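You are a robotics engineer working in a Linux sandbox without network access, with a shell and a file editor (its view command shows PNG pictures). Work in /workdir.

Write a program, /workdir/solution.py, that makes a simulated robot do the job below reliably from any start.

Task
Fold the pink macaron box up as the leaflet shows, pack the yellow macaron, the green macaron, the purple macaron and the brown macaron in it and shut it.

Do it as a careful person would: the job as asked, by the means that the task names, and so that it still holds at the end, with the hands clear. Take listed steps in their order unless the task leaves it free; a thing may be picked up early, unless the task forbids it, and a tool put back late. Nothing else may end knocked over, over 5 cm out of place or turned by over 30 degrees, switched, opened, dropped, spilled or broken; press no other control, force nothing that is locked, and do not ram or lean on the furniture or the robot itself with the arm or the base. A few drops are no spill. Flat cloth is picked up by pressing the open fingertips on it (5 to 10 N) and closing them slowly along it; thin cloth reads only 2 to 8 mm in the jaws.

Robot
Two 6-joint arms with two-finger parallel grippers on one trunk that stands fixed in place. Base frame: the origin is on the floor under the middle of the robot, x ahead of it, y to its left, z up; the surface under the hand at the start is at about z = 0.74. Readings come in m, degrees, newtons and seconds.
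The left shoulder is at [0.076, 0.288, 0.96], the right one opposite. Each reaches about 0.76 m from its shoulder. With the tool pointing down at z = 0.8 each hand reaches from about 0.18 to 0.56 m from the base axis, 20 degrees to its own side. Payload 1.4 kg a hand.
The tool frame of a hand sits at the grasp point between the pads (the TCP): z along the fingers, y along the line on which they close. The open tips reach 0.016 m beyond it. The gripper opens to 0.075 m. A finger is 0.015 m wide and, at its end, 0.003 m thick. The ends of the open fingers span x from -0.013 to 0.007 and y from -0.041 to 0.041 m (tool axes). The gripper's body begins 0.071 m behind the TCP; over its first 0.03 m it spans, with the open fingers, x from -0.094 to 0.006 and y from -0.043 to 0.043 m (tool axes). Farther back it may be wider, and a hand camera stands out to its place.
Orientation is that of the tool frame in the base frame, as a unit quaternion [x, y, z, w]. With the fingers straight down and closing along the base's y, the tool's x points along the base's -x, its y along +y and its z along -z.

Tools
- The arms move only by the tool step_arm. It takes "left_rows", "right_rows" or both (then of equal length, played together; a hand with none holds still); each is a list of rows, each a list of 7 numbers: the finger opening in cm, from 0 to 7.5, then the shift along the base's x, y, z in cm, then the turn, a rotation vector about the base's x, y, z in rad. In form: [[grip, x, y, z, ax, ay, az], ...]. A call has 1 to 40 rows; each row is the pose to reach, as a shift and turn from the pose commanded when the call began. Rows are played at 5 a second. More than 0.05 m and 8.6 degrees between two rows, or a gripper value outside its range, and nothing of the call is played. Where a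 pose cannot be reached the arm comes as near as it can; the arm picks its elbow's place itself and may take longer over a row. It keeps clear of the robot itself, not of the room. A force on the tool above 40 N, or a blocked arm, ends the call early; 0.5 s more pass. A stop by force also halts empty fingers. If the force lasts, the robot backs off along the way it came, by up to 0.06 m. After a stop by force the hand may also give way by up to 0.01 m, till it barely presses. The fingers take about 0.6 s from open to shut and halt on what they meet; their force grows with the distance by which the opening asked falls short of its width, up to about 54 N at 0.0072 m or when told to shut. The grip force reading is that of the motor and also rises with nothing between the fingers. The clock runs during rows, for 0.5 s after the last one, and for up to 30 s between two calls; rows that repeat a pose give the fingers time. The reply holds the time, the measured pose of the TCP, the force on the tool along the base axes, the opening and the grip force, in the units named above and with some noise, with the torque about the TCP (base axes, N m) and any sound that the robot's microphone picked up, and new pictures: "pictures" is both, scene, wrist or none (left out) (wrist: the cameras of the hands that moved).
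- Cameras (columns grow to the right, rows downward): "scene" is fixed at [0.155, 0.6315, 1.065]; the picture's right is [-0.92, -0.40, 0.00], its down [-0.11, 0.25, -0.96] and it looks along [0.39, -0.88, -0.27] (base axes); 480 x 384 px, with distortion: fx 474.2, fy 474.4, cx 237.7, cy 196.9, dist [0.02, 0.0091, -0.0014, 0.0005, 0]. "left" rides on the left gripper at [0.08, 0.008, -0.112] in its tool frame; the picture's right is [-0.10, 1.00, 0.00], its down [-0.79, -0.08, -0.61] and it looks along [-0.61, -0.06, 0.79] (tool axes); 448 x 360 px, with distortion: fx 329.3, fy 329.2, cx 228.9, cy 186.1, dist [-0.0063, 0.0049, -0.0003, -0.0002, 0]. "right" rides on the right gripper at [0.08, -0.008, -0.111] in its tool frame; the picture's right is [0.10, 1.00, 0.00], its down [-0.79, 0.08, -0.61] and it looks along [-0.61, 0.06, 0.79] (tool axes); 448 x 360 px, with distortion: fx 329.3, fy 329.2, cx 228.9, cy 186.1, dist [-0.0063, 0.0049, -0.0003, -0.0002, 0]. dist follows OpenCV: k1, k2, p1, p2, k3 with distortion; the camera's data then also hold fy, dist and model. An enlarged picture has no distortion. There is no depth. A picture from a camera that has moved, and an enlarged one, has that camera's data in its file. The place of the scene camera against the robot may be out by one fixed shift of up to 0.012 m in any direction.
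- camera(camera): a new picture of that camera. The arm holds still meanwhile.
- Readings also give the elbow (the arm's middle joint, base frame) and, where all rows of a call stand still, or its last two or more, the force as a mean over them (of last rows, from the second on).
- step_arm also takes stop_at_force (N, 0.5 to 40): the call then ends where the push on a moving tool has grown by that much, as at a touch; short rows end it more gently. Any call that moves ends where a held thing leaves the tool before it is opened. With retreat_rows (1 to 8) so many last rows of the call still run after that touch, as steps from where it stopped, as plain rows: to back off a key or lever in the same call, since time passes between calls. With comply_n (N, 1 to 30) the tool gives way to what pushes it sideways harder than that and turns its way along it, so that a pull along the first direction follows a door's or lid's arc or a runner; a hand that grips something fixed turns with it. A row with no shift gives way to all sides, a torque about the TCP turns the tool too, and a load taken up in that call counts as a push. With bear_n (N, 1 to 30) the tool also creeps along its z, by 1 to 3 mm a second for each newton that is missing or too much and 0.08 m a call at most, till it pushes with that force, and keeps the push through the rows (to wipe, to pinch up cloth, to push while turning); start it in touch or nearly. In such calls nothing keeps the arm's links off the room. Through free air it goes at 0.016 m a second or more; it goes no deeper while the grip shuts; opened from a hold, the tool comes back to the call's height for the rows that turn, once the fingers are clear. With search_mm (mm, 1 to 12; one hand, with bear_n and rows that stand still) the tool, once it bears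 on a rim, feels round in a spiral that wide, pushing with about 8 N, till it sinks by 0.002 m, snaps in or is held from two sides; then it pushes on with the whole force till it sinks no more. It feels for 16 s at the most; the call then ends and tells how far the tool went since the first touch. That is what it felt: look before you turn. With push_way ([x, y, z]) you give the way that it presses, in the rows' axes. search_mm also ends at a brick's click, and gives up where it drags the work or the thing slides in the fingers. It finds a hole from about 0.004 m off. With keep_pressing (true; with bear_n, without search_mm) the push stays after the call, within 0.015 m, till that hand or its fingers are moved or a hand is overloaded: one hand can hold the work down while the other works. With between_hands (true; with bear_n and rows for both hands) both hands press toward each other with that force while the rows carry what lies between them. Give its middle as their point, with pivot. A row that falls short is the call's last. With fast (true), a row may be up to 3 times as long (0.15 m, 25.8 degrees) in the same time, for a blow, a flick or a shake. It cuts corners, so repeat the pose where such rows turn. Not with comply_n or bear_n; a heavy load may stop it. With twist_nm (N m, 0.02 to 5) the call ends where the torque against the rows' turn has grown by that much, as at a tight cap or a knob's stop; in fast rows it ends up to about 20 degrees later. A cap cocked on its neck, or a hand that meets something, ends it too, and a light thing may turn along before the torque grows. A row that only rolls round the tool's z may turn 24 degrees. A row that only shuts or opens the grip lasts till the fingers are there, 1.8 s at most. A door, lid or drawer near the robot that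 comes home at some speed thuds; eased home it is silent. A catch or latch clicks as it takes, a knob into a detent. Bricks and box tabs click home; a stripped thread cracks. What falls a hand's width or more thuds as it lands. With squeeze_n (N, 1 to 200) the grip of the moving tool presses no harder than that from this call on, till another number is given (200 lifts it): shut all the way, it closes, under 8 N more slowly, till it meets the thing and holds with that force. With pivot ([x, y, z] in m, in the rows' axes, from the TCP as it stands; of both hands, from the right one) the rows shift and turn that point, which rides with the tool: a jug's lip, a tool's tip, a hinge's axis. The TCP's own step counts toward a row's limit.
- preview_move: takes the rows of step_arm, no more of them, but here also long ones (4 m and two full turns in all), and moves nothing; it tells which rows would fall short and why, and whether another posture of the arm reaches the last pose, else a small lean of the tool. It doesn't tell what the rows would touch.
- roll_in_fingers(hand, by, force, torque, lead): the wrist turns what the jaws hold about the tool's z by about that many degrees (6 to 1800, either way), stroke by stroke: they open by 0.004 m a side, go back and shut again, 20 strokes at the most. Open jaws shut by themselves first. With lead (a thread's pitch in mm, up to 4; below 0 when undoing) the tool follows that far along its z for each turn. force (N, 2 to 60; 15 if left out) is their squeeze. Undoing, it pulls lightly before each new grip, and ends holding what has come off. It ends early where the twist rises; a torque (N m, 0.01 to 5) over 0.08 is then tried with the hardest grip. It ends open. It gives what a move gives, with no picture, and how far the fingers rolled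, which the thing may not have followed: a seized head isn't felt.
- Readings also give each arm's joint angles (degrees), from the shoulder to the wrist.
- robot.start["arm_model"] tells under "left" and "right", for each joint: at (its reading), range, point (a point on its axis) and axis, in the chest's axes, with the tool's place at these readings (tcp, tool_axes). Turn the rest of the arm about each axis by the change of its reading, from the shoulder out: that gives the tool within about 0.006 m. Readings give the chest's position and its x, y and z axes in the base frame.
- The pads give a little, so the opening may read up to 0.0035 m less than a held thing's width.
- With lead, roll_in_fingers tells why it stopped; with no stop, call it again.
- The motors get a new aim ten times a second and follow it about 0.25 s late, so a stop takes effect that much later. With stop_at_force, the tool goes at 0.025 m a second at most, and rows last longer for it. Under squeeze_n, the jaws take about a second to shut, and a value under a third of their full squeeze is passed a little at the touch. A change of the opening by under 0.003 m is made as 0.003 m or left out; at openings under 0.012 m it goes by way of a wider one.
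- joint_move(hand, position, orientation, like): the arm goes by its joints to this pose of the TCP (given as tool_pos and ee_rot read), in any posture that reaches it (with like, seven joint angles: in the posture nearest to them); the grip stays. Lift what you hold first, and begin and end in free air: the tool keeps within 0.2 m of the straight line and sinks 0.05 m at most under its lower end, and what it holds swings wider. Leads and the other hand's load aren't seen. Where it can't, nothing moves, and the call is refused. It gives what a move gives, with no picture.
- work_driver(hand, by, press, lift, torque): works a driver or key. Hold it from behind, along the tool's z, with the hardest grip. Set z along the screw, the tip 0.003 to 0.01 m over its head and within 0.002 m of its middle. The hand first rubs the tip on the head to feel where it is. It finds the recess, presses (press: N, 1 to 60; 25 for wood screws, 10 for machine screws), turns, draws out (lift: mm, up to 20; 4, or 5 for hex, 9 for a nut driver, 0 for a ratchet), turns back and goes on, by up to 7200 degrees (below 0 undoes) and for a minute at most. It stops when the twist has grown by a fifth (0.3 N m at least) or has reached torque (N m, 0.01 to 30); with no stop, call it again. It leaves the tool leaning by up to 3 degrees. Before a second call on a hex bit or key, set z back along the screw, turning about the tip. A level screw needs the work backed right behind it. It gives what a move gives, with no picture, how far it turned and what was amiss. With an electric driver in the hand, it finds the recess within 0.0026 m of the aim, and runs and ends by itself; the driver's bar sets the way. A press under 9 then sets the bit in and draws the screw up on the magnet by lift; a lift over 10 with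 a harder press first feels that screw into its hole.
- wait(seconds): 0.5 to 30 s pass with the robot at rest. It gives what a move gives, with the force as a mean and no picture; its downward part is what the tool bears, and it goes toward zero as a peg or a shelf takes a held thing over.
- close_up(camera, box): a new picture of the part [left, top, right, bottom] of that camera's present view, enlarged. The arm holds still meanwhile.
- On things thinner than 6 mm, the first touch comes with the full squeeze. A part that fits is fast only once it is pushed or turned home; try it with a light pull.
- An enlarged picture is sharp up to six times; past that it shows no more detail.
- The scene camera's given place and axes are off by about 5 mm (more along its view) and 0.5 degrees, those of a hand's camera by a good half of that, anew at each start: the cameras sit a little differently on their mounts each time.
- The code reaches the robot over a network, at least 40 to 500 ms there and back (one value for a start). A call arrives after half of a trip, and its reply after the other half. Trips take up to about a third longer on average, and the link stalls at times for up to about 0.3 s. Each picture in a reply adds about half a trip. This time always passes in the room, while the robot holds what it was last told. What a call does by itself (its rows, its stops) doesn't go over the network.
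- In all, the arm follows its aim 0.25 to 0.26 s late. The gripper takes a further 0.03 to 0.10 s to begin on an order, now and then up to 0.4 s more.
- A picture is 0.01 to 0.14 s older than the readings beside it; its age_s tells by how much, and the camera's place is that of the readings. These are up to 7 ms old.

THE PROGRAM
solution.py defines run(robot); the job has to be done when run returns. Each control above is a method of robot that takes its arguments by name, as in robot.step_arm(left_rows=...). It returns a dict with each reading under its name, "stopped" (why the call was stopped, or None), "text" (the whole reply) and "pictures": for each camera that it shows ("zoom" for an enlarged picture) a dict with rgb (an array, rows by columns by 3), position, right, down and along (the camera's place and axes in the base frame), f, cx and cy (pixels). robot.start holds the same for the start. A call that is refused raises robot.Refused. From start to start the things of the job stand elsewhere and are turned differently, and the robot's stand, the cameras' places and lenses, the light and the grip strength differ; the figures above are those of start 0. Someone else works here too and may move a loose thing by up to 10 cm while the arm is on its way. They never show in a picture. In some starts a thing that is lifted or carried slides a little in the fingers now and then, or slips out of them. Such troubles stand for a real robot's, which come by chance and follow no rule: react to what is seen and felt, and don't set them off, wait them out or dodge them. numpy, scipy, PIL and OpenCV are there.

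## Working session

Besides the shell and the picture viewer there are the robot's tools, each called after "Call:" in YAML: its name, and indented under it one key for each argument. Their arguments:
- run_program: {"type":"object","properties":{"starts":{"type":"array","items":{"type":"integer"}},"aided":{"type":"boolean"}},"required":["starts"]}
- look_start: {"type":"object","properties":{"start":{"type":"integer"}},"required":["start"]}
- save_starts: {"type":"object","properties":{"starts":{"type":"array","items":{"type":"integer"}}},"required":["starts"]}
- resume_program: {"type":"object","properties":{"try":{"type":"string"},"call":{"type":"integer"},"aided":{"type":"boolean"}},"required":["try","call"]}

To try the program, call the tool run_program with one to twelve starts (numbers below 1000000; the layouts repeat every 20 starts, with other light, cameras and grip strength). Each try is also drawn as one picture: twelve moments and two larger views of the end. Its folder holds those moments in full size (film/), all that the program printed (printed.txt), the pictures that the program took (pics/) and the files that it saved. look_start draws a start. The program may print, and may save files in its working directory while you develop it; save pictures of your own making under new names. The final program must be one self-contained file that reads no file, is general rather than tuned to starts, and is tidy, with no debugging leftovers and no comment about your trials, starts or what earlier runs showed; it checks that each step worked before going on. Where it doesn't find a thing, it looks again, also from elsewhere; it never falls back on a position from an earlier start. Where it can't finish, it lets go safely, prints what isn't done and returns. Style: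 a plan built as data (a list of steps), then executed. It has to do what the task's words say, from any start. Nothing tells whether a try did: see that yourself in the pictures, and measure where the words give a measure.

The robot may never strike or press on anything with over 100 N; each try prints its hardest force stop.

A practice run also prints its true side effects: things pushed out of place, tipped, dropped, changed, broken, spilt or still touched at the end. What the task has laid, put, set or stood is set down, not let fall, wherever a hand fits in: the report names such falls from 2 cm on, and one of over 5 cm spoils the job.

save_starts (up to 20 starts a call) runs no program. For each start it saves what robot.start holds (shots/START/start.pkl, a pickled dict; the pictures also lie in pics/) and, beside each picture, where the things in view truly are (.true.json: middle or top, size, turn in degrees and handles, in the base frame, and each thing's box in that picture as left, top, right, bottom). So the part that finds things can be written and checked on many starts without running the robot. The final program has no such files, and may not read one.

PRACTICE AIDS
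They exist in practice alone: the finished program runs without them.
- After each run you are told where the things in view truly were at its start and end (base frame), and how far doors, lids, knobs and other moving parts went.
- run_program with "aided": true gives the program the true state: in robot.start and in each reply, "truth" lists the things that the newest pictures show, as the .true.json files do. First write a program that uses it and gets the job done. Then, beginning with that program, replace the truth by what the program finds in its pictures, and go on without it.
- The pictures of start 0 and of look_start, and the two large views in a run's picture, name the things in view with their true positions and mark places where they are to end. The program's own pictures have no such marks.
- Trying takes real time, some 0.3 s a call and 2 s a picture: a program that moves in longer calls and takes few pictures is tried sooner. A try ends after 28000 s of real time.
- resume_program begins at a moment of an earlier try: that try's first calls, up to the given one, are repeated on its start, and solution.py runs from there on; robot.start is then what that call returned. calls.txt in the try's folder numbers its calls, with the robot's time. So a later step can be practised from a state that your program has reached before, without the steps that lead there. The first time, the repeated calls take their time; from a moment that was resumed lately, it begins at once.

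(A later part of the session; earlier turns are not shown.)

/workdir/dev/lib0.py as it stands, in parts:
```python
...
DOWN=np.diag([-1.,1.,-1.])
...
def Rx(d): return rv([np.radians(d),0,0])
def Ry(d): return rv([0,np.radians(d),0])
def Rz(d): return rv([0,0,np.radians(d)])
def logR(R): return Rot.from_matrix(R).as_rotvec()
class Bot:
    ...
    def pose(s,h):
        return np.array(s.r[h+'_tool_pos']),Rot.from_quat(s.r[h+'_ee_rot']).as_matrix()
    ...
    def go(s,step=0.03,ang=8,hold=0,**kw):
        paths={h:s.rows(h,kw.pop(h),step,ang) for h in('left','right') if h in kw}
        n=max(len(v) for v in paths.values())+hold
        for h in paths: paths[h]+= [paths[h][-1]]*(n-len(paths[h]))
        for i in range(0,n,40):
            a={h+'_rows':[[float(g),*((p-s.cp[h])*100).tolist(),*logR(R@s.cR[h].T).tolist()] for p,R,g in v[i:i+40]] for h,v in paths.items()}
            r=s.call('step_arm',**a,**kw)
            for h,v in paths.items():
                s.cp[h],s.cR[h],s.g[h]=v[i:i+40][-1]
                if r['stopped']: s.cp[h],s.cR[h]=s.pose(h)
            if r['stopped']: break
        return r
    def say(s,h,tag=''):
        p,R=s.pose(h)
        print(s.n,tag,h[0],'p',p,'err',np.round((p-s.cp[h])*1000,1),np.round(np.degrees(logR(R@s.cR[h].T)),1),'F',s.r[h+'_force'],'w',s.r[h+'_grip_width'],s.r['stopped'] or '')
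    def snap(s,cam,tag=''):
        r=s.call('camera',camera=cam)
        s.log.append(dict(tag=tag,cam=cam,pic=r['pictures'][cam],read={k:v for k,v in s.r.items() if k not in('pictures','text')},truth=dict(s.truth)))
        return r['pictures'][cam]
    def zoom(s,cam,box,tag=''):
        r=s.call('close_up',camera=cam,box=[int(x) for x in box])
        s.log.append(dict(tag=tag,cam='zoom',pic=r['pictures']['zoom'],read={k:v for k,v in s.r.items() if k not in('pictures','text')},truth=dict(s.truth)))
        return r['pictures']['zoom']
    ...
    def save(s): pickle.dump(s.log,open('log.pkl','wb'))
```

View /tmp/z.png

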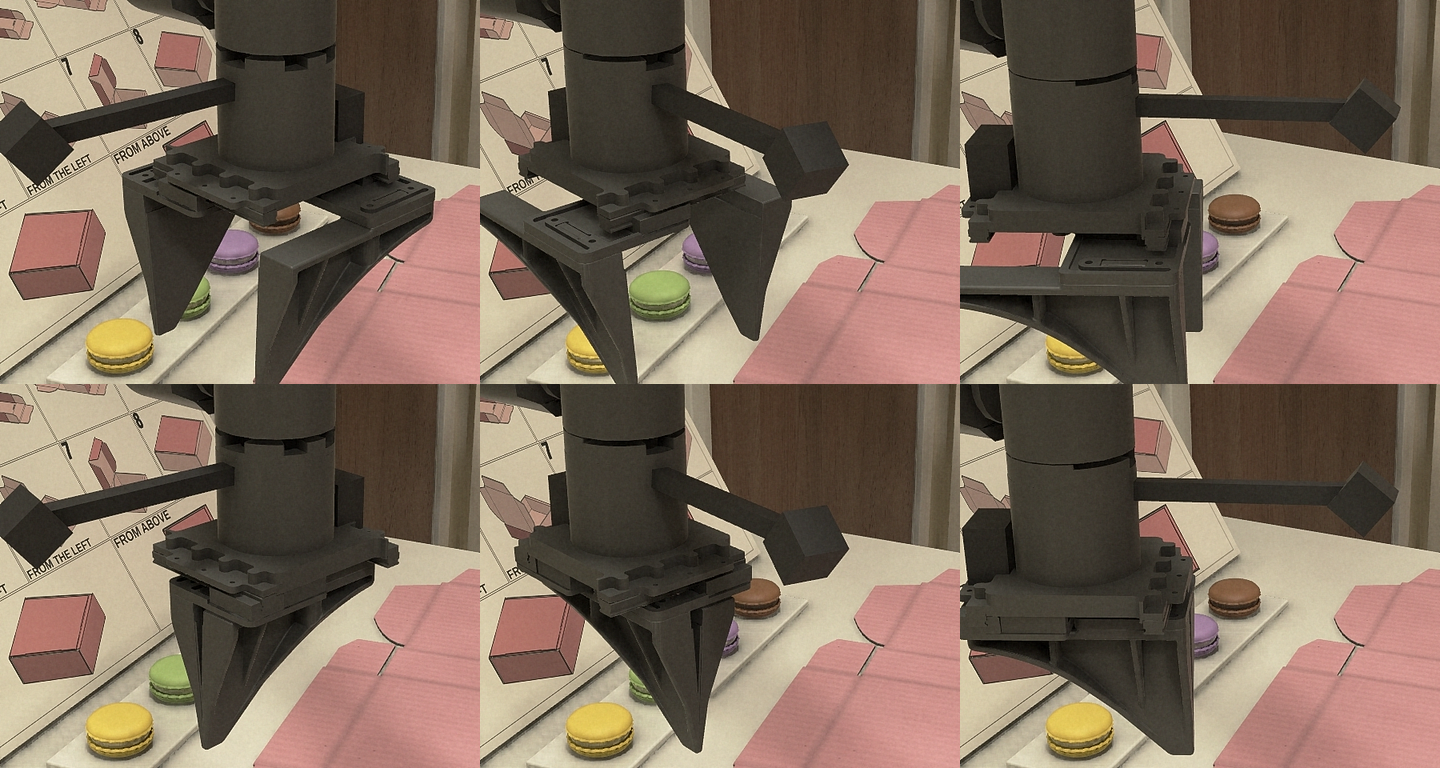

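View /tmp/g.png

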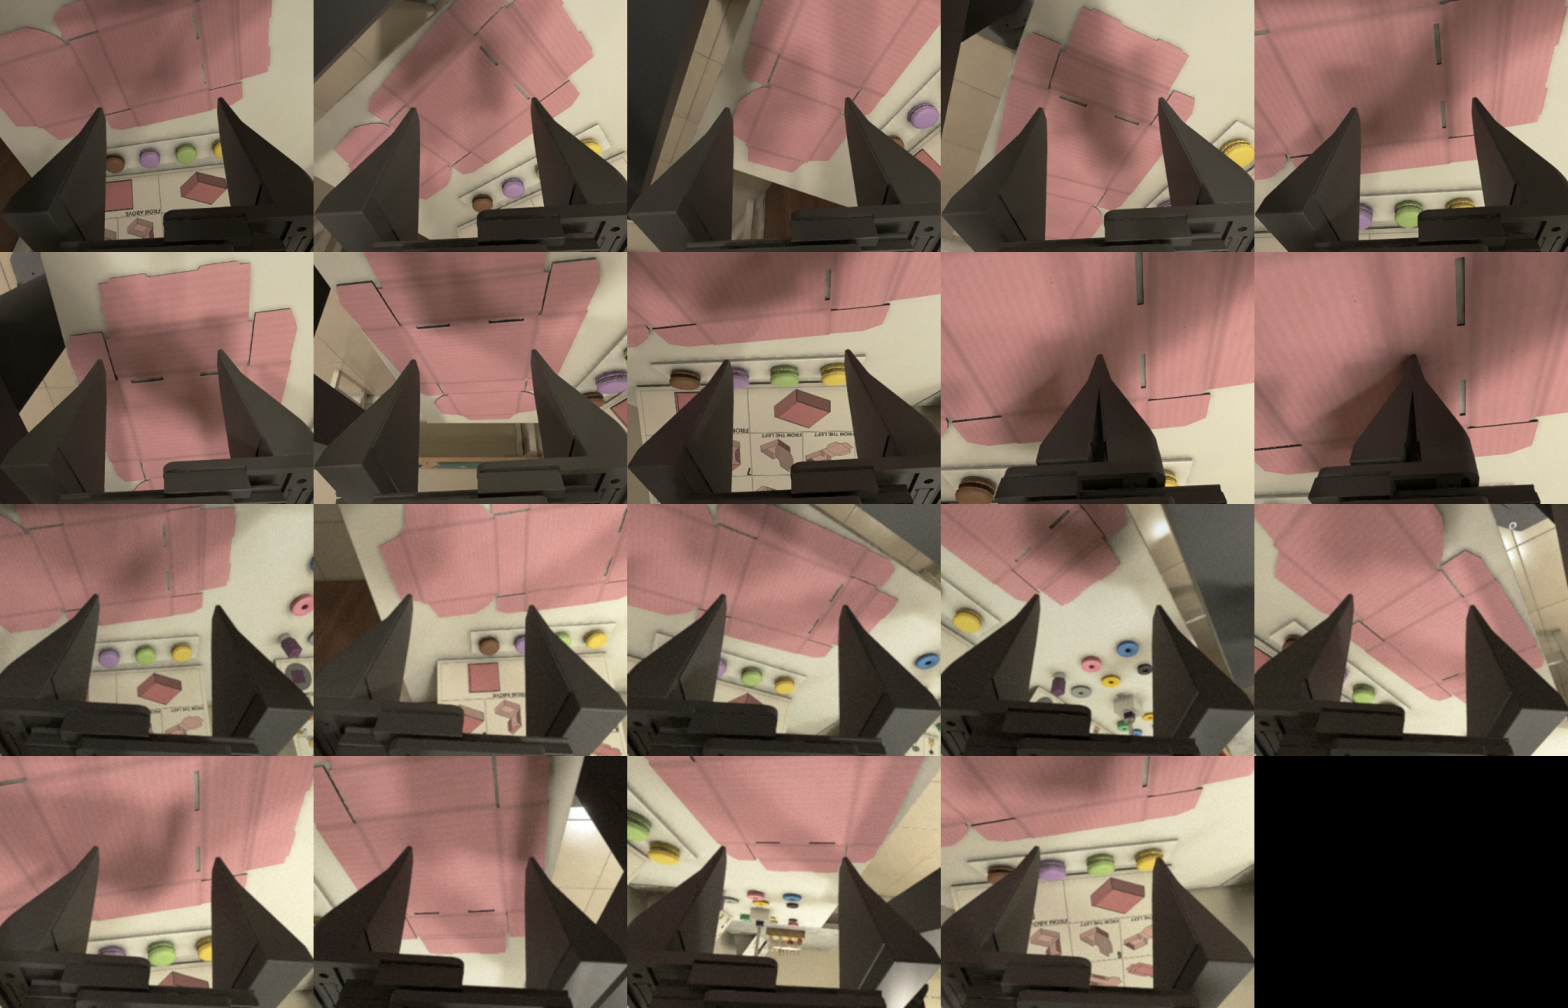

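```bash
cd /workdir/dev; cat > /tmp/r.py <<'E'
import cv2,numpy as np,pickle
L=[l for l in pickle.load(open('/workdir/runs/003_start2/log.pkl','rb')) if l['cam']!='zoom']
c=np.array([0.332,-0.008,0.743]);a=np.radians(6.9)
U=np.array([np.cos(a),np.sin(a),0]);V=np.array([-np.sin(a),np.cos(a),0])
def rect(p,s=2.5,vr=(-320,200),ur=(-135,135)):
    vv,uu=np.meshgrid(np.arange(vr[0],vr[1],1/s),np.arange(ur[0],ur[1],1/s))
    P=c+uu[...,None]*U/1000+vv[...,None]*V/1000-p['position']
    z=P@p['along'];x=P@p['right']/z;y=P@p['down']/z
    im=cv2.remap(p['rgb'],(p['cx']+p['f']*x).astype('f4'),(p['cy']+p['f']*y).astype('f4'),cv2.INTER_CUBIC)
    for v in(-267.8,-124.7,-76.5,76.5,124.6,131.4): cv2.line(im,(int((v-vr[0])*s),0),(int((v-vr[0])*s),30),(0,0,255),1)
    for u in(-71.5,71.5): cv2.line(im,(0,int((u-ur[0])*s)),(40,int((u-ur[0])*s)),(0,0,255),1)
    return im
cv2.imwrite('/tmp/g.png',np.vstack([rect(L[i]['pic']) for i in (2,3)])[...,::-1])
E
python3 /tmp/r.py
```

```text
(no output)
```

View /tmp/g.png

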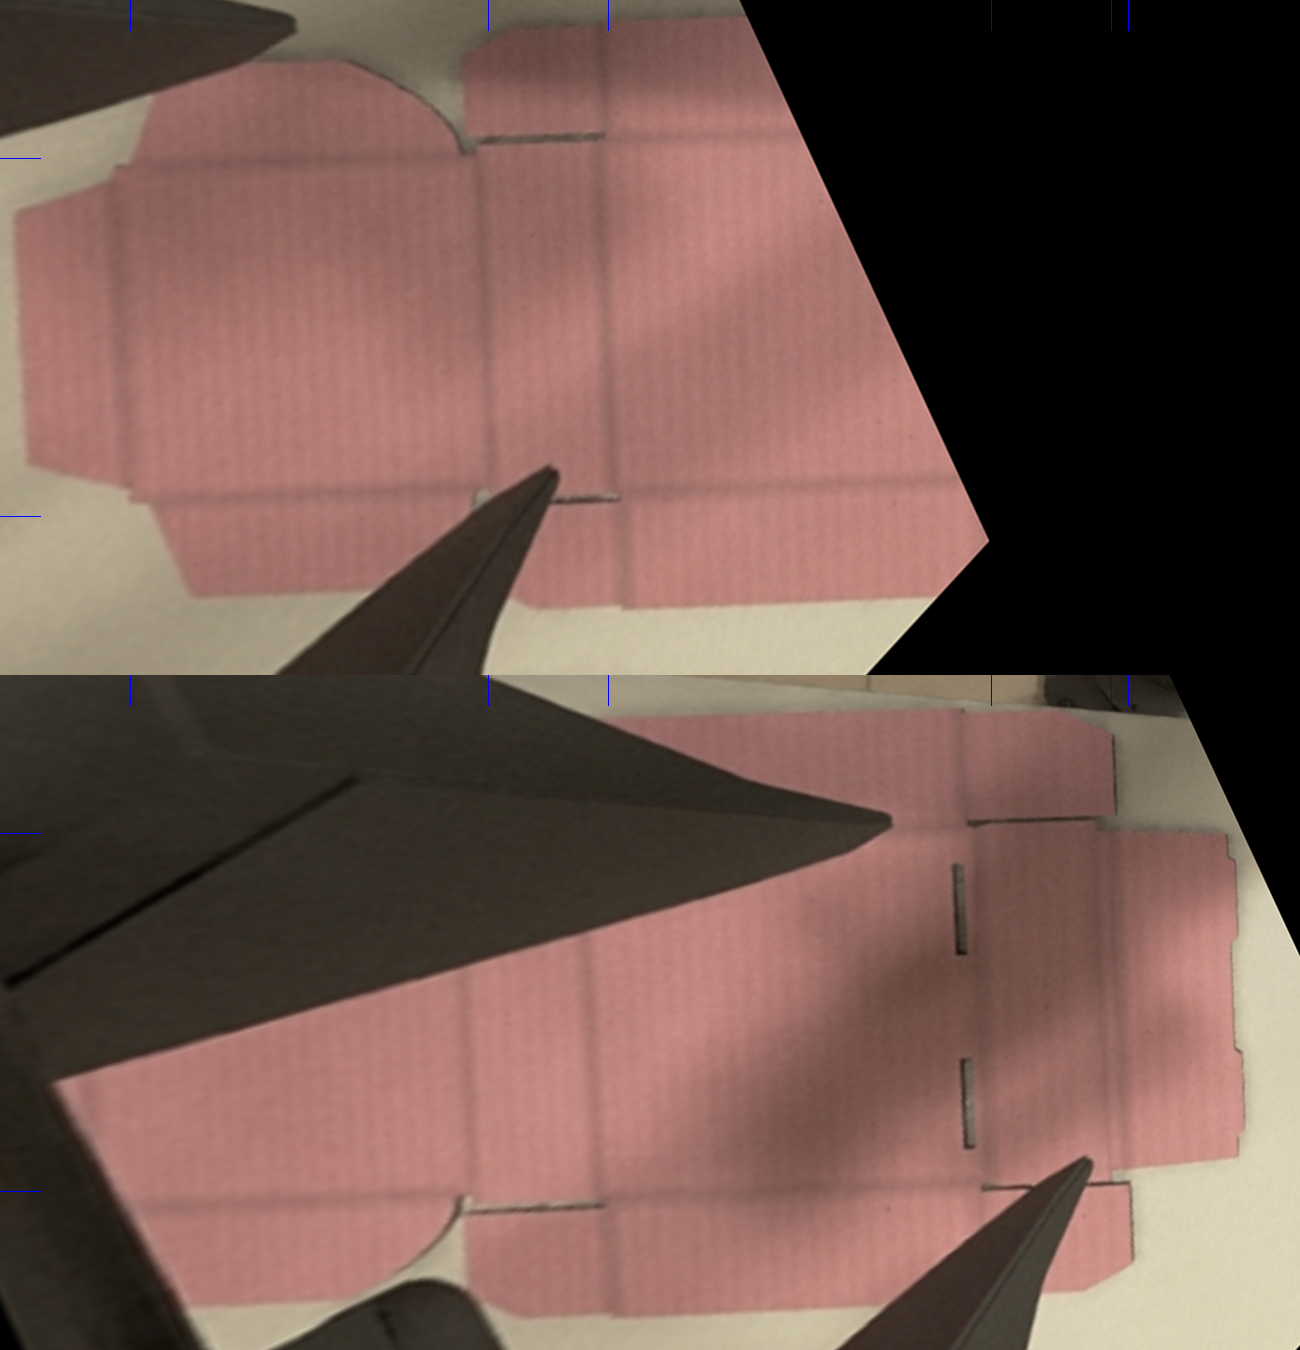

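```bash
cd /workdir/dev; python3 - <<'E'
s=open('lib0.py').read()
s=s.replace("if r['stopped']: s.cp[h],s.cR[h]=s.pose(h)","if r['stopped'] or 'short' in r['text']: s.cp[h],s.cR[h]=s.pose(h)")
s=s.replace("            if r['stopped']: break","            ex=[l for l in r['text'].split('\\n') if l and not l.startswith(('t:','left_','right_','chest','left joints','right joints'))]\n            if ex: print('   !',s.n,' | '.join(ex)[:300])\n            if r['stopped']: break")
open('lib0.py','w').write(s)
E
cat > e2.py <<'E'
def run(robot):
    b=Bot(robot)
    try:
        c=np.array(b.truth['box']['centre']); yaw=b.truth['box']['yaw']+180
        if yaw>180: yaw-=360
        B=Rz(yaw)
        rng=np.random.default_rng(1)
        for h,o,sg in(('left','right',1),('right','left',-1)):
            b.go(**{o:[([0.25,-0.38*sg,1.0],DOWN,None)]})
            for i in range(22):
                a=-sg*rng.uniform(-20,100); tl=rng.uniform(-25,10); sd=rng.uniform(-25,25)
                R=Rz(a)@Ry(tl)@Rx(sd)@DOWN
                z=rng.uniform(0.80,0.95)
                tgt=c+B@np.array([rng.uniform(-.04,.04),rng.uniform(-0.1,0.12) if sg>0 else rng.uniform(-0.22,0.05),0])
                al=R@np.array([-0.42,0,0.9]); cam=R@np.array([0.08,0,-0.112])
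                p=tgt-al*((z+cam[2]-0.743)/-al[2])-cam
                q=(p-b.cp[h])*100
                pv=b.robot.preview_move(**{h+'_rows':[[7.5,*q.tolist(),*logR(R@b.cR[h].T).tolist()]]})
                if i<3 or 'short' in pv['text']: print(i,pv['text'][:300],list(pv.keys()))
                if 'short' in pv['text'] and 'no row' not in pv['text'].lower() or p[0]<0.2: continue
                r=b.go(**{h:[(p,R,None)]},hold=2); b.say(h); b.snap(h)
            if h=='left':
                for v in (0.04,-0.13):
                    b.go(left=[(c+B@np.array([0,v,0.2]),B@Rz(-60)@Ry(10)@DOWN,None)],hold=2); b.say(h); b.snap(h,'mos')
                    for x in (0,149,299):
                        for y in (0,120): b.zoom(h,[x,y,x+149,y+120],'mos')
    finally:
        b.save()
E
cat lib0.py e2.py > ../solution.py
```

```text
(no output)
```

Call:
run_program:
  starts: [2]
  aided: true

```text
start 2: the program ran to its end; ended at 135 s after 138 calls; force stops 0; side effects: none; picture: runs/004_start2/film.png
truly, at the start (base frame, m): pink macaron box middle [0.332, -0.008, 0.741], turned -173.0 degrees; macaron middle [0.535, 0.101, 0.757], turned 91.0 degrees; pink macaron box inside top [0.332, -0.009, 0.743], turned -173.0 degrees; macaron middle [0.537, 0.021, 0.757], turned 131.0 degrees; macaron middle [0.538, -0.059, 0.757], turned 171.0 degrees; macaron middle [0.54, -0.139, 0.757], turned -149.0 degrees; pink macaron box back wall middle [0.343, -0.108, 0.741], turned to -0.0 degrees (shut 90.0, open 0.0); pink macaron box right back ear middle [0.249, -0.118, 0.741], turned to 0.0 degrees (shut 90.0, open 0.0); pink macaron box lid middle [0.355, -0.203, 0.741], turned to 0.0 degrees (shut 90.0, open 0.0); pink macaron box right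 lid wing middle [0.27, -0.216, 0.741], turned to 0.0 degrees (shut 90.0, open 0.0); pink macaron box right side middle [0.237, -0.019, 0.741], turned to -0.0 degrees (shut 90.0, open 0.0); pink macaron box left back ear middle [0.438, -0.096, 0.741], turned to 0.0 degrees (shut 90.0, open 0.0); pink macaron box left lid wing middle [0.44, -0.196, 0.741], turned to 0.0 degrees (shut 90.0, open 0.0); pink macaron box right front ear middle [0.225, 0.083, 0.741], turned to -0.0 degrees (shut 90.0, open 0.0); pink macaron box left side middle [0.427, 0.003, 0.741], turned to -0.0 degrees (shut 90.0, open 0.0); pink macaron box front wall middle [0.32, 0.092, 0.741], turned to -0.0 degrees (shut 90.0, open 0.0)
truly, at the end (base frame, m): pink macaron box middle [0.332, -0.008, 0.741], turned -173.0 degrees; macaron middle [0.535, 0.101, 0.757], turned 91.0 degrees; pink macaron box inside top [0.332, -0.009, 0.743], turned -173.0 degrees; macaron middle [0.537, 0.021, 0.757], turned 131.0 degrees; macaron middle [0.538, -0.059, 0.757], turned 171.0 degrees; macaron middle [0.54, -0.139, 0.757], turned -149.0 degrees; pink macaron box right lid wing middle [0.27, -0.216, 0.741], turned to 0.0 degrees (shut 90.0, open 0.0); pink macaron box right back ear middle [0.249, -0.118, 0.741], turned to 0.0 degrees (shut 90.0, open 0.0); pink macaron box lid middle [0.355, -0.203, 0.741], turned to 0.0 degrees (shut 90.0, open 0.0); pink macaron box lid flap middle [0.365, -0.293, 0.741], turned to 0.0 degrees (shut 90.0, open 0.0); pink macaron box back wall middle [0.343, -0.108, 0.741], turned to -0.0 degrees (shut 90.0, open 0.0); pink macaron box right side middle [0.237, -0.019, 0.741], turned to -0.0 degrees (shut 90.0, open 0.0); pink macaron box left lid wing middle [0.44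, -0.196, 0.741], turned to 0.0 degrees (shut 90.0, open 0.0); pink macaron box left back ear middle [0.438, -0.096, 0.741], turned to 0.0 degrees (shut 90.0, open 0.0); ribbed ring middle [0.425, 0.345, 0.747], turned -90.0 degrees; pink macaron box left side middle [0.427, 0.003, 0.741], turned to -0.0 degrees (shut 90.0, open 0.0)
truly, parts that move: pink macaron box back wall turns from 90 (shut) to 0 (open) degrees: -0 at the start, -0 to -0 on the way, -0 at the end; pink macaron box right back ear turns from 90 (shut) to 0 (open) degrees: 0 at the start, 0 to 0 on the way, 0 at the end; pink macaron box lid turns from 90 (shut) to 0 (open) degrees: 0 at the start, 0 to 0 on the way, 0 at the end; pink macaron box right lid wing turns from 90 (shut) to 0 (open) degrees: 0 at the start, 0 to 0 on the way, 0 at the end; pink macaron box right side turns from 90 (shut) to 0 (open) degrees: -0 at the start, -0 to -0 on the way, -0 at the end; pink macaron box left back ear turns from 90 (shut) to 0 (open) degrees: 0 at the start, 0 to 0 on the way, 0 at the end; pink macaron box left lid wing turns from 90 (shut) to 0 (open) degrees: 0 at the start, 0 to 0 on the way, 0 at the end; pink macaron box right front ear turns from 90 (shut) to 0 (open) degrees: -0 at the start, -0 to -0 on the way, -0 at the end
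['stopped', 'text', 'every row is in reach', 'truth', 'pictures']
59  r p [ 0.2548 -0.2216  0.8694] err [-3.2 -0.5 -1.9] [ 0.4  0.5 -0.3] F [1.3, 1.2, 0.8] w 0.075 
2 every row is in reach ['stopped', 'text', 'every row is in reach', 'truth', 'pictures']
61  r p [ 0.3017 -0.1936  0.9131] err [ 0.4 -1.  -0.2] [-0.3 -0.5  0.8] F [-3.3, -2.0, -2.1] w 0.075 
63  r p [ 0.2783 -0.143   0.9248] err [-1.  -2.3 -0.2] [-0.5  0.  -0.9] F [3.3, 2.5, 1.2] w 0.075 
65  r p [0.2119 0.0766 0.9255] err [ 2.1 -0.2  1.3] [ 0.4 -0.4  0.5] F [-0.6, 0.9, 0.8] w 0.075 
67  r p [0.3075 0.0049 0.8452] err [-1.1 -0.8  0.9] [-0.4 -0.2 -0.6] F [-1.4, -2.4, -0.3] w 0.075 
69  r p [ 0.3538 -0.1504  0.8502] err [ 0.3 -2.3 -1.8] [-0.4 -0.6  0.7] F [5.8, 1.4, -1.2] w 0.075 
71  r p [ 0.3068 -0.114   0.8736] err [0.8 1.7 1.6] [0.8 0.4 0.4] F [-1.0, -1.4, 0.9] w 0.075 
73  r p [ 0.226  -0.2277  0.9341] err [2.5 2.5 0.3] [ 0.3 -0.6 -0.8] F [1.9, 1.6, 1.1] w 0.075 
75  r p [ 0.4343 -0.1423  0.8894] err [2.5 0.7 0.5] [-0.2 -1.3 -0.6] F [-1.0, -0.2, 0.6] w 0.075 
77  r p [ 0.2831 -0.0605  0.864 ] err [ 0.6  2.3 -1. ] [0.7 0.2 0.3] F [-1.6, -3.9, -0.3] w 0.075 
79  r p [ 0.2903 -0.0648  0.855 ] err [-0.7 -2.2 -1.2] [-1.2  0.3  0.6] F [3.6, 3.3, -1.0] w 0.075 
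81  r p [ 0.3785 -0.1727  0.8411] err [-1.3  2.5 -0. ] [ 0.2 -0.2 -0.5] F [-4.5, -2.1, 0.0] w 0.075 
83  r p [ 0.3175 -0.0637  0.9122] err [ 1.7 -0.4 -1.9] [-0.4 -0.2  0.6] F [-0.1, -1.0, -1.7] w 0.075 
85  r p [ 0.2596 -0.1339  0.9063] err [-0.4  1.1  0.7] [0.3 0.7 0.4] F [2.6, 2.8, 0.4] w 0.075 
16 right hand would fall short: row 1 (row 1: joint 4 at its end (1 is at the shoulder); short by 0.013 m and 1.0 degrees; no clear posture reaches the last pose from here; it does with the tool turned by [13.0, 7.0, 1.0] degrees about the base axes) ['stopped', 'text', 'right hand would fall short', 'truth', 'pictures']
87  r p [ 0.4243 -0.2615  0.9247] err [ 0.4  0.8 -0.1] [-0.5 -0.6 -0.6] F [-6.5, -1.2, -1.5] w 0.075 
89  r p [ 0.2515 -0.0889  0.8886] err [0.3 0.5 0.7] [0.4 0.4 0.7] F [-2.8, -4.2, -1.5] w 0.075 
19 right hand would fall short: row 1 (row 1: the arm would meet the robot's body; short by 0.048 m and 10.0 degrees; another posture of the arm reaches the last pose) ['stopped', 'text', 'right hand would fall short', 'truth', 'pictures']
91  r p [ 0.274  -0.1971  0.8557] err [ 0.8 -2.4 -0.1] [-0.6 -0.2 -0.9] F [2.8, 2.4, -0.9] w 0.075 
93  r p [ 0.241  -0.2282  0.9302] err [ 2.1 -1.5 -0.5] [-0.6 -0.5  0.5] F [1.5, 1.0, -0.8] w 0.075
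```

```bash
cd /workdir/dev; cat > vis0.py <<'E'
import cv2,numpy as np,pickle
from scipy.spatial.transform import Rotation as Rot
from scipy.optimize import least_squares
from scipy.ndimage import map_coordinates
np.set_printoptions(precision=3,suppress=True,linewidth=170)
def rv(v): return Rot.from_rotvec(v).as_matrix()
def logR(R): return Rot.from_matrix(R).as_rotvec()
HALF=[(50.5,-307.5),(61,-269.5),(67.3,-269),(67.3,-262),(105.5,-246),(105.5,-171),(96,-153),(84,-139),(69,-130),(69.5,-124.7),(69.5,-76.5),(73.5,-76.5),(73.5,-130.5),(107,-130.5),(118,-113),(118,-74),(119.7,-73),(119.7,73),(118,74),(118,113),(107,131),(73.5,131),(73.5,76.5),(71.5,76.5),(71.5,124),(68,124.6),(68,131.4),(64.5,176),(56,176),(54,179),(23,179),(21,176)]
def outline(H): 
    H=np.array(H,float); return np.vstack([H,H[::-1]*[-1,1]])
def samples(H,step=4):
    P=outline(H); out=[]
    for i in range(len(P)):
        a,b=P[i],P[(i+1)%len(P)]; L=np.linalg.norm(b-a)
        if L<9: continue
        t=(b-a)/L; n=np.array([t[1],-t[0]])
        slit=69.2<abs(a[0])<74 and 69.2<abs(b[0])<74
        if slit: continue
        for s in np.linspace(3,L-3,max(2,int(L/step))): out.append([*(a+t*s),*n,i])
    return np.array(out)
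def camT(p):
    R=np.c_[p['right'],p['down'],p['along']]; u,_,v=np.linalg.svd(R); return np.array(p['position']),u@v
def proj(p,X):
    x=X[...,0]/X[...,2];y=X[...,1]/X[...,2]
    if 'dist' in p:
        k1,k2,p1,p2,k3=p['dist'];r=x*x+y*y;g=1+r*(k1+r*(k2+r*k3))
        x,y=x*g+2*p1*x*y+p2*(r+2*x*x),y*g+p1*(r+2*y*y)+2*p2*x*y
    return np.stack([p['cx']+p['f']*x,p['cy']+p.get('fy',p['f'])*y],-1)
def pinkmap(rgb):
    im=cv2.GaussianBlur(rgb.astype('f4'),(0,0),0.6)
    return im[...,0]+0.55*im[...,2]-1.55*im[...,1]-0.0*im[...,1],im.mean(2)
def find(p,pm,lum,t,R,S,rng):
    X=np.c_[S[:,:2],np.zeros(len(S))]/1000; N=np.c_[S[:,2:4],np.zeros(len(S))]
    Xc=(X-t)@R; ok=Xc[:,2]>0.03
    a=proj(p,Xc); tg=proj(p,(X+np.c_[-N[:,1],N[:,0],N[:,2]]*1e-3-t)@R)-a; nn=proj(p,(X+N*1e-3-t)@R)-a
    n=np.c_[tg[:,1],-tg[:,0]];n/=np.linalg.norm(n,axis=1)[:,None];n*=np.sign((n*nn).sum(1))[:,None]
    k=np.arange(-rng-3,rng+3.01,0.5); Q=a[:,None]+n[:,None]*k[None,:,None]
    Hh,W=pm.shape
    ok&=((Q>1)&(Q<[W-2,Hh-2])).all((1,2))
    pr=map_coordinates(pm,[Q[...,1],Q[...,0]],order=1); lu=map_coordinates(lum,[Q[...,1],Q[...,0]],order=1)
    g=pr[:,:-12]-pr[:,12:]
    g2=pr[:,4:-8]-pr[:,8:-4]
    j=np.argmax(g+g2,1); i=np.arange(len(S))
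    hi,lo=pr[i,j],pr[i,j+12]
    w=np.clip((pr[i[:,None],j[:,None]+np.arange(13)]-lo[:,None])/np.maximum(hi-lo,1)[:,None],0,1)
    off=k[j]+(w.sum(1)-0.5)*0.5
    ok&=(hi-lo>15)&(lo<0.5*hi)&(lu[i,np.minimum(j+14,len(k)-1)]>0.75*lu[i,j])
    return X[ok],n[ok],(a+n*off[:,None])[ok],S[ok]
def fit(p,t,R,S,rngs=(20,10,5,3,3)):
    pm,lum=pinkmap(p['rgb']); t0,R0=t,R; x=np.zeros(6)
    for rg in rngs:
        X,n,q,SS=find(p,pm,lum,t,R,S,rg)
        if len(X)<10: return None
        def f(x): return np.r_[((proj(p,(X-t0-x[:3])@(rv(x[3:])@R0))-q)*n).sum(1),x[:3]/0.02,x[3:]/0.08]
        s=least_squares(f,x,loss='cauchy',f_scale=max(0.5,rg/6),x_scale=[.001]*3+[.003]*3); x=s.x
        t,R=t0+x[:3],rv(x[3:])@R0
    return dict(t=t,R=R,res=f(x)[:-6],X=X,n=n,q=q,S=SS,cov=np.linalg.inv(s.jac.T@s.jac))
E
cat > /tmp/f.py <<'E'
import sys; sys.path.insert(0,'/workdir/dev')
from vis0 import *
L=[l for l in pickle.load(open('/workdir/runs/004_start2/log.pkl','rb'))]
c=np.array([0.332,-0.008,0.743]);B=rv([0,0,np.radians(6.8)])
S=samples(HALF); out=[]
for i,l in enumerate(L):
    if l['cam']=='zoom':
        if last is not None: l['fit']=last
        continue
    p=l['pic'];t,R=camT(p);t=B.T@(t-c);R=B.T@R
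    r=fit(p,t,R,S); last=r; l['fit']=r
    if r is None: print(i,None); continue
    print(i,l['cam'],len(r['res']),'%.2f'%np.median(abs(r['res'])),np.round((r['t']-t)*1000,1),np.round(np.degrees(logR(r['R']@R.T)),1),np.round(np.sqrt(np.diag(r['cov']))[:3]*1000,1))
pickle.dump(L,open('/tmp/L4.pkl','wb'))
s=3.2
vv,uu=np.meshgrid(np.arange(-320,190,1/s),np.arange(-130,130,1/s))
out=np.zeros(vv.shape+(3,),'u1');best=np.zeros(vv.shape)
for l in L:
    if l['cam']!='zoom': continue
    p=l['pic'];r=l['fit'];X=(np.stack([uu,vv,0*uu],-1)/1000-r['t'])@r['R'];q=proj(p,X).astype('f4')
    im=cv2.remap(p['rgb'],q[...,0],q[...,1],cv2.INTER_LINEAR)
    sc=(im.astype(int).sum(2)>170)/X[...,2]*((q>1)&(q<[446,358])).all(-1)+1e-3*(im.sum(2)>0)
    m=sc>best;out[m]=im[m];best[m]=sc[m]
P=outline(HALF); cv2.polylines(out,[(np.c_[(P[:,1]+320)*s,(P[:,0]+130)*s]*8).astype('i4')],True,(0,0,255),1,cv2.LINE_AA,3)
cv2.imwrite('/tmp/g.png',out[...,::-1])
E
python3 /tmp/f.py
```

```text
0 left 213 0.35 [ 1.4 -4.4  1.9] [ 1.2 -1.4 -2.2] [1.8 1.1 0.7]
1 left 107 0.11 [ 7.3 -1.2  3.5] [ 1.8 -0.7 -1.7] [1.8 2.  0.4]
2 left 146 0.30 [ 0.4  0.3 -0.1] [ 1.4 -1.3 -2. ] [1.6 1.  1.1]
3 left 97 0.18 [ 1.7  4.1 -1. ] [ 1.1 -0.7 -2. ] [0.7 4.  4.7]
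4 left 140 0.14 [ 7.7 -5.3  5.6] [ 1.5 -0.7 -2.3] [1.4 0.6 0.7]
5 left 276 0.16 [1.8 1.2 3.7] [ 1.8 -1.2 -1.4] [0.8 0.5 1.3]
6 left 76 0.10 [-6.5  1.6  0.4] [ 1.2 -1.3 -2.3] [2.5 3.2 3. ]
7 left 195 0.16 [ 1.4 -1.5  2.9] [ 1.9 -1.3 -1.5] [0.9 0.9 2.1]
8 left 128 0.13 [ 0.7 -1.2  2.2] [ 0.8 -0.6 -2.6] [2.7 3.4 3.3]
9 left 164 0.11 [-2.8 -1.2 -6.1] [ 1.8 -2.  -1.6] [1.2 1.7 1.1]
10 left 111 0.29 [ 8.7 -3.7  6. ] [ 2.  -0.6 -2.2] [1.  0.4 0.4]
11 left 62 0.14 [ 5.  -4.2  4. ] [ 1.6 -0.7 -1.8] [3.1 1.5 0.5]
12 left 150 0.10 [5.1 2.2 3.9] [ 2.1 -1.7 -1.2] [0.9 1.3 0.7]
13 left 134 0.15 [7.5 2.1 3.1] [ 1.7 -1.3 -1.8] [1.1 1.1 0.5]
14 left 107 0.19 [-10.2  -5.2  -6.5] [ 1.9 -2.6 -1.6] [2.4 2.2 1.4]
15 left 106 0.17 [ 3.5 -2.5  5.1] [ 2.  -1.4 -1.5] [1.4 2.3 0.7]
16 left 86 0.18 [12.1 -5.6  1.3] [ 1.4 -0.4 -2.4] [2.8 2.5 6.5]
17 left 184 0.10 [6.2 1.1 3.4] [ 1.7 -1.1 -1.6] [1.3 1.6 0.4]
18 left 137 0.22 [ 3.6 -1.9  2.3] [ 1.2 -0.7 -2.2] [2.1 1.4 0.9]
19 left 120 0.17 [ 0.6  0.4 -1. ] [ 1.7 -1.  -1.5] [0.6 1.1 1.7]
20 left 204 0.26 [ 1.9 -4.9  2.6] [ 1.2 -1.  -2.2] [2.5 1.5 0.5]
27 left 204 0.29 [ 3.7 -4.5  2.5] [ 1.3 -0.8 -2. ] [2.5 1.6 0.5]
34 right 71 0.73 [-11.9  91.  -50.3] [-9.7 -9.4 -7.2] [0.7 2.1 4.7]
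35 right 50 0.97 [ -77.2    0.6 -125.7] [ -2.7 -25.2   6.1] [ 1.7 13.   7.3]
36 right 144 0.15 [-26.2   6.8  -3.8] [ 5.7 -4.  -4.3] [1.9 3.6 1.7]
37 right 144 0.18 [-13.8  23.8  -6.4] [ 6.9 -3.2 -4.8] [1.  1.6 3.1]
38 right 98 0.14 [-21.2  10.7  -9.8] [ 5.6 -3.9 -4.6] [2.6 2.4 1. ]
39 right 80 0.17 [-1.9  3.3 -5.9] [ 2.8 -4.6 -4.3] [7.  3.4 4.2]
40 right 99 0.32 [-10.3  18.2 -10.4] [ 6.6 -4.8 -4.7] [4.3 2.3 3.7]
41 right 59 1.29 [-16.  -29.1 -65.6] [  0.4 -12.9  12.2] [1.8 4.9 9.3]
42 right 194 0.16 [-22.3  -0.6   1.8] [ 1.9 -5.6 -4.8] [1.1 0.5 1. ]
43 right 83 0.19 [-18.7   5.8 -19.5] [ 7.3 -6.1 -4. ] [ 5.9 11.7 11.1]
44 right 94 0.15 [-14.4  15.5  -5.3] [ 6.3 -6.  -3.7] [1.9 2.4 1.9]
45 right 162 0.25 [-27.3   5.3  -3.3] [ 3.5 -6.5 -4.9] [1.8 0.5 0.6]
46 right 109 0.22 [-17.4  11.  -10.5] [ 3.5 -7.3 -4.9] [3.2 2.8 2.8]
47 right 147 0.26 [-14.5  16.3 -12.3] [ 5.7 -6.9 -4.2] [1.9 1.  1.6]
48 right 213 0.41 [-30.1   0.1  -2.5] [ 2.3 -7.5 -5.2] [1.7 0.7 1.1]
49 right 115 0.26 [-2.2 20.1 -8.9] [ 6.1 -5.1 -5. ] [6.4 2.  1.6]
50 right 60 0.58 [-23.   40.5 -66.9] [ -7.2 -13.8   3.1] [1.  2.3 2.9]
51 right 77 0.92 [-15.   47.  -75.8] [ -6.5 -13.3  -2.1] [1.9 2.8 5.1]
```

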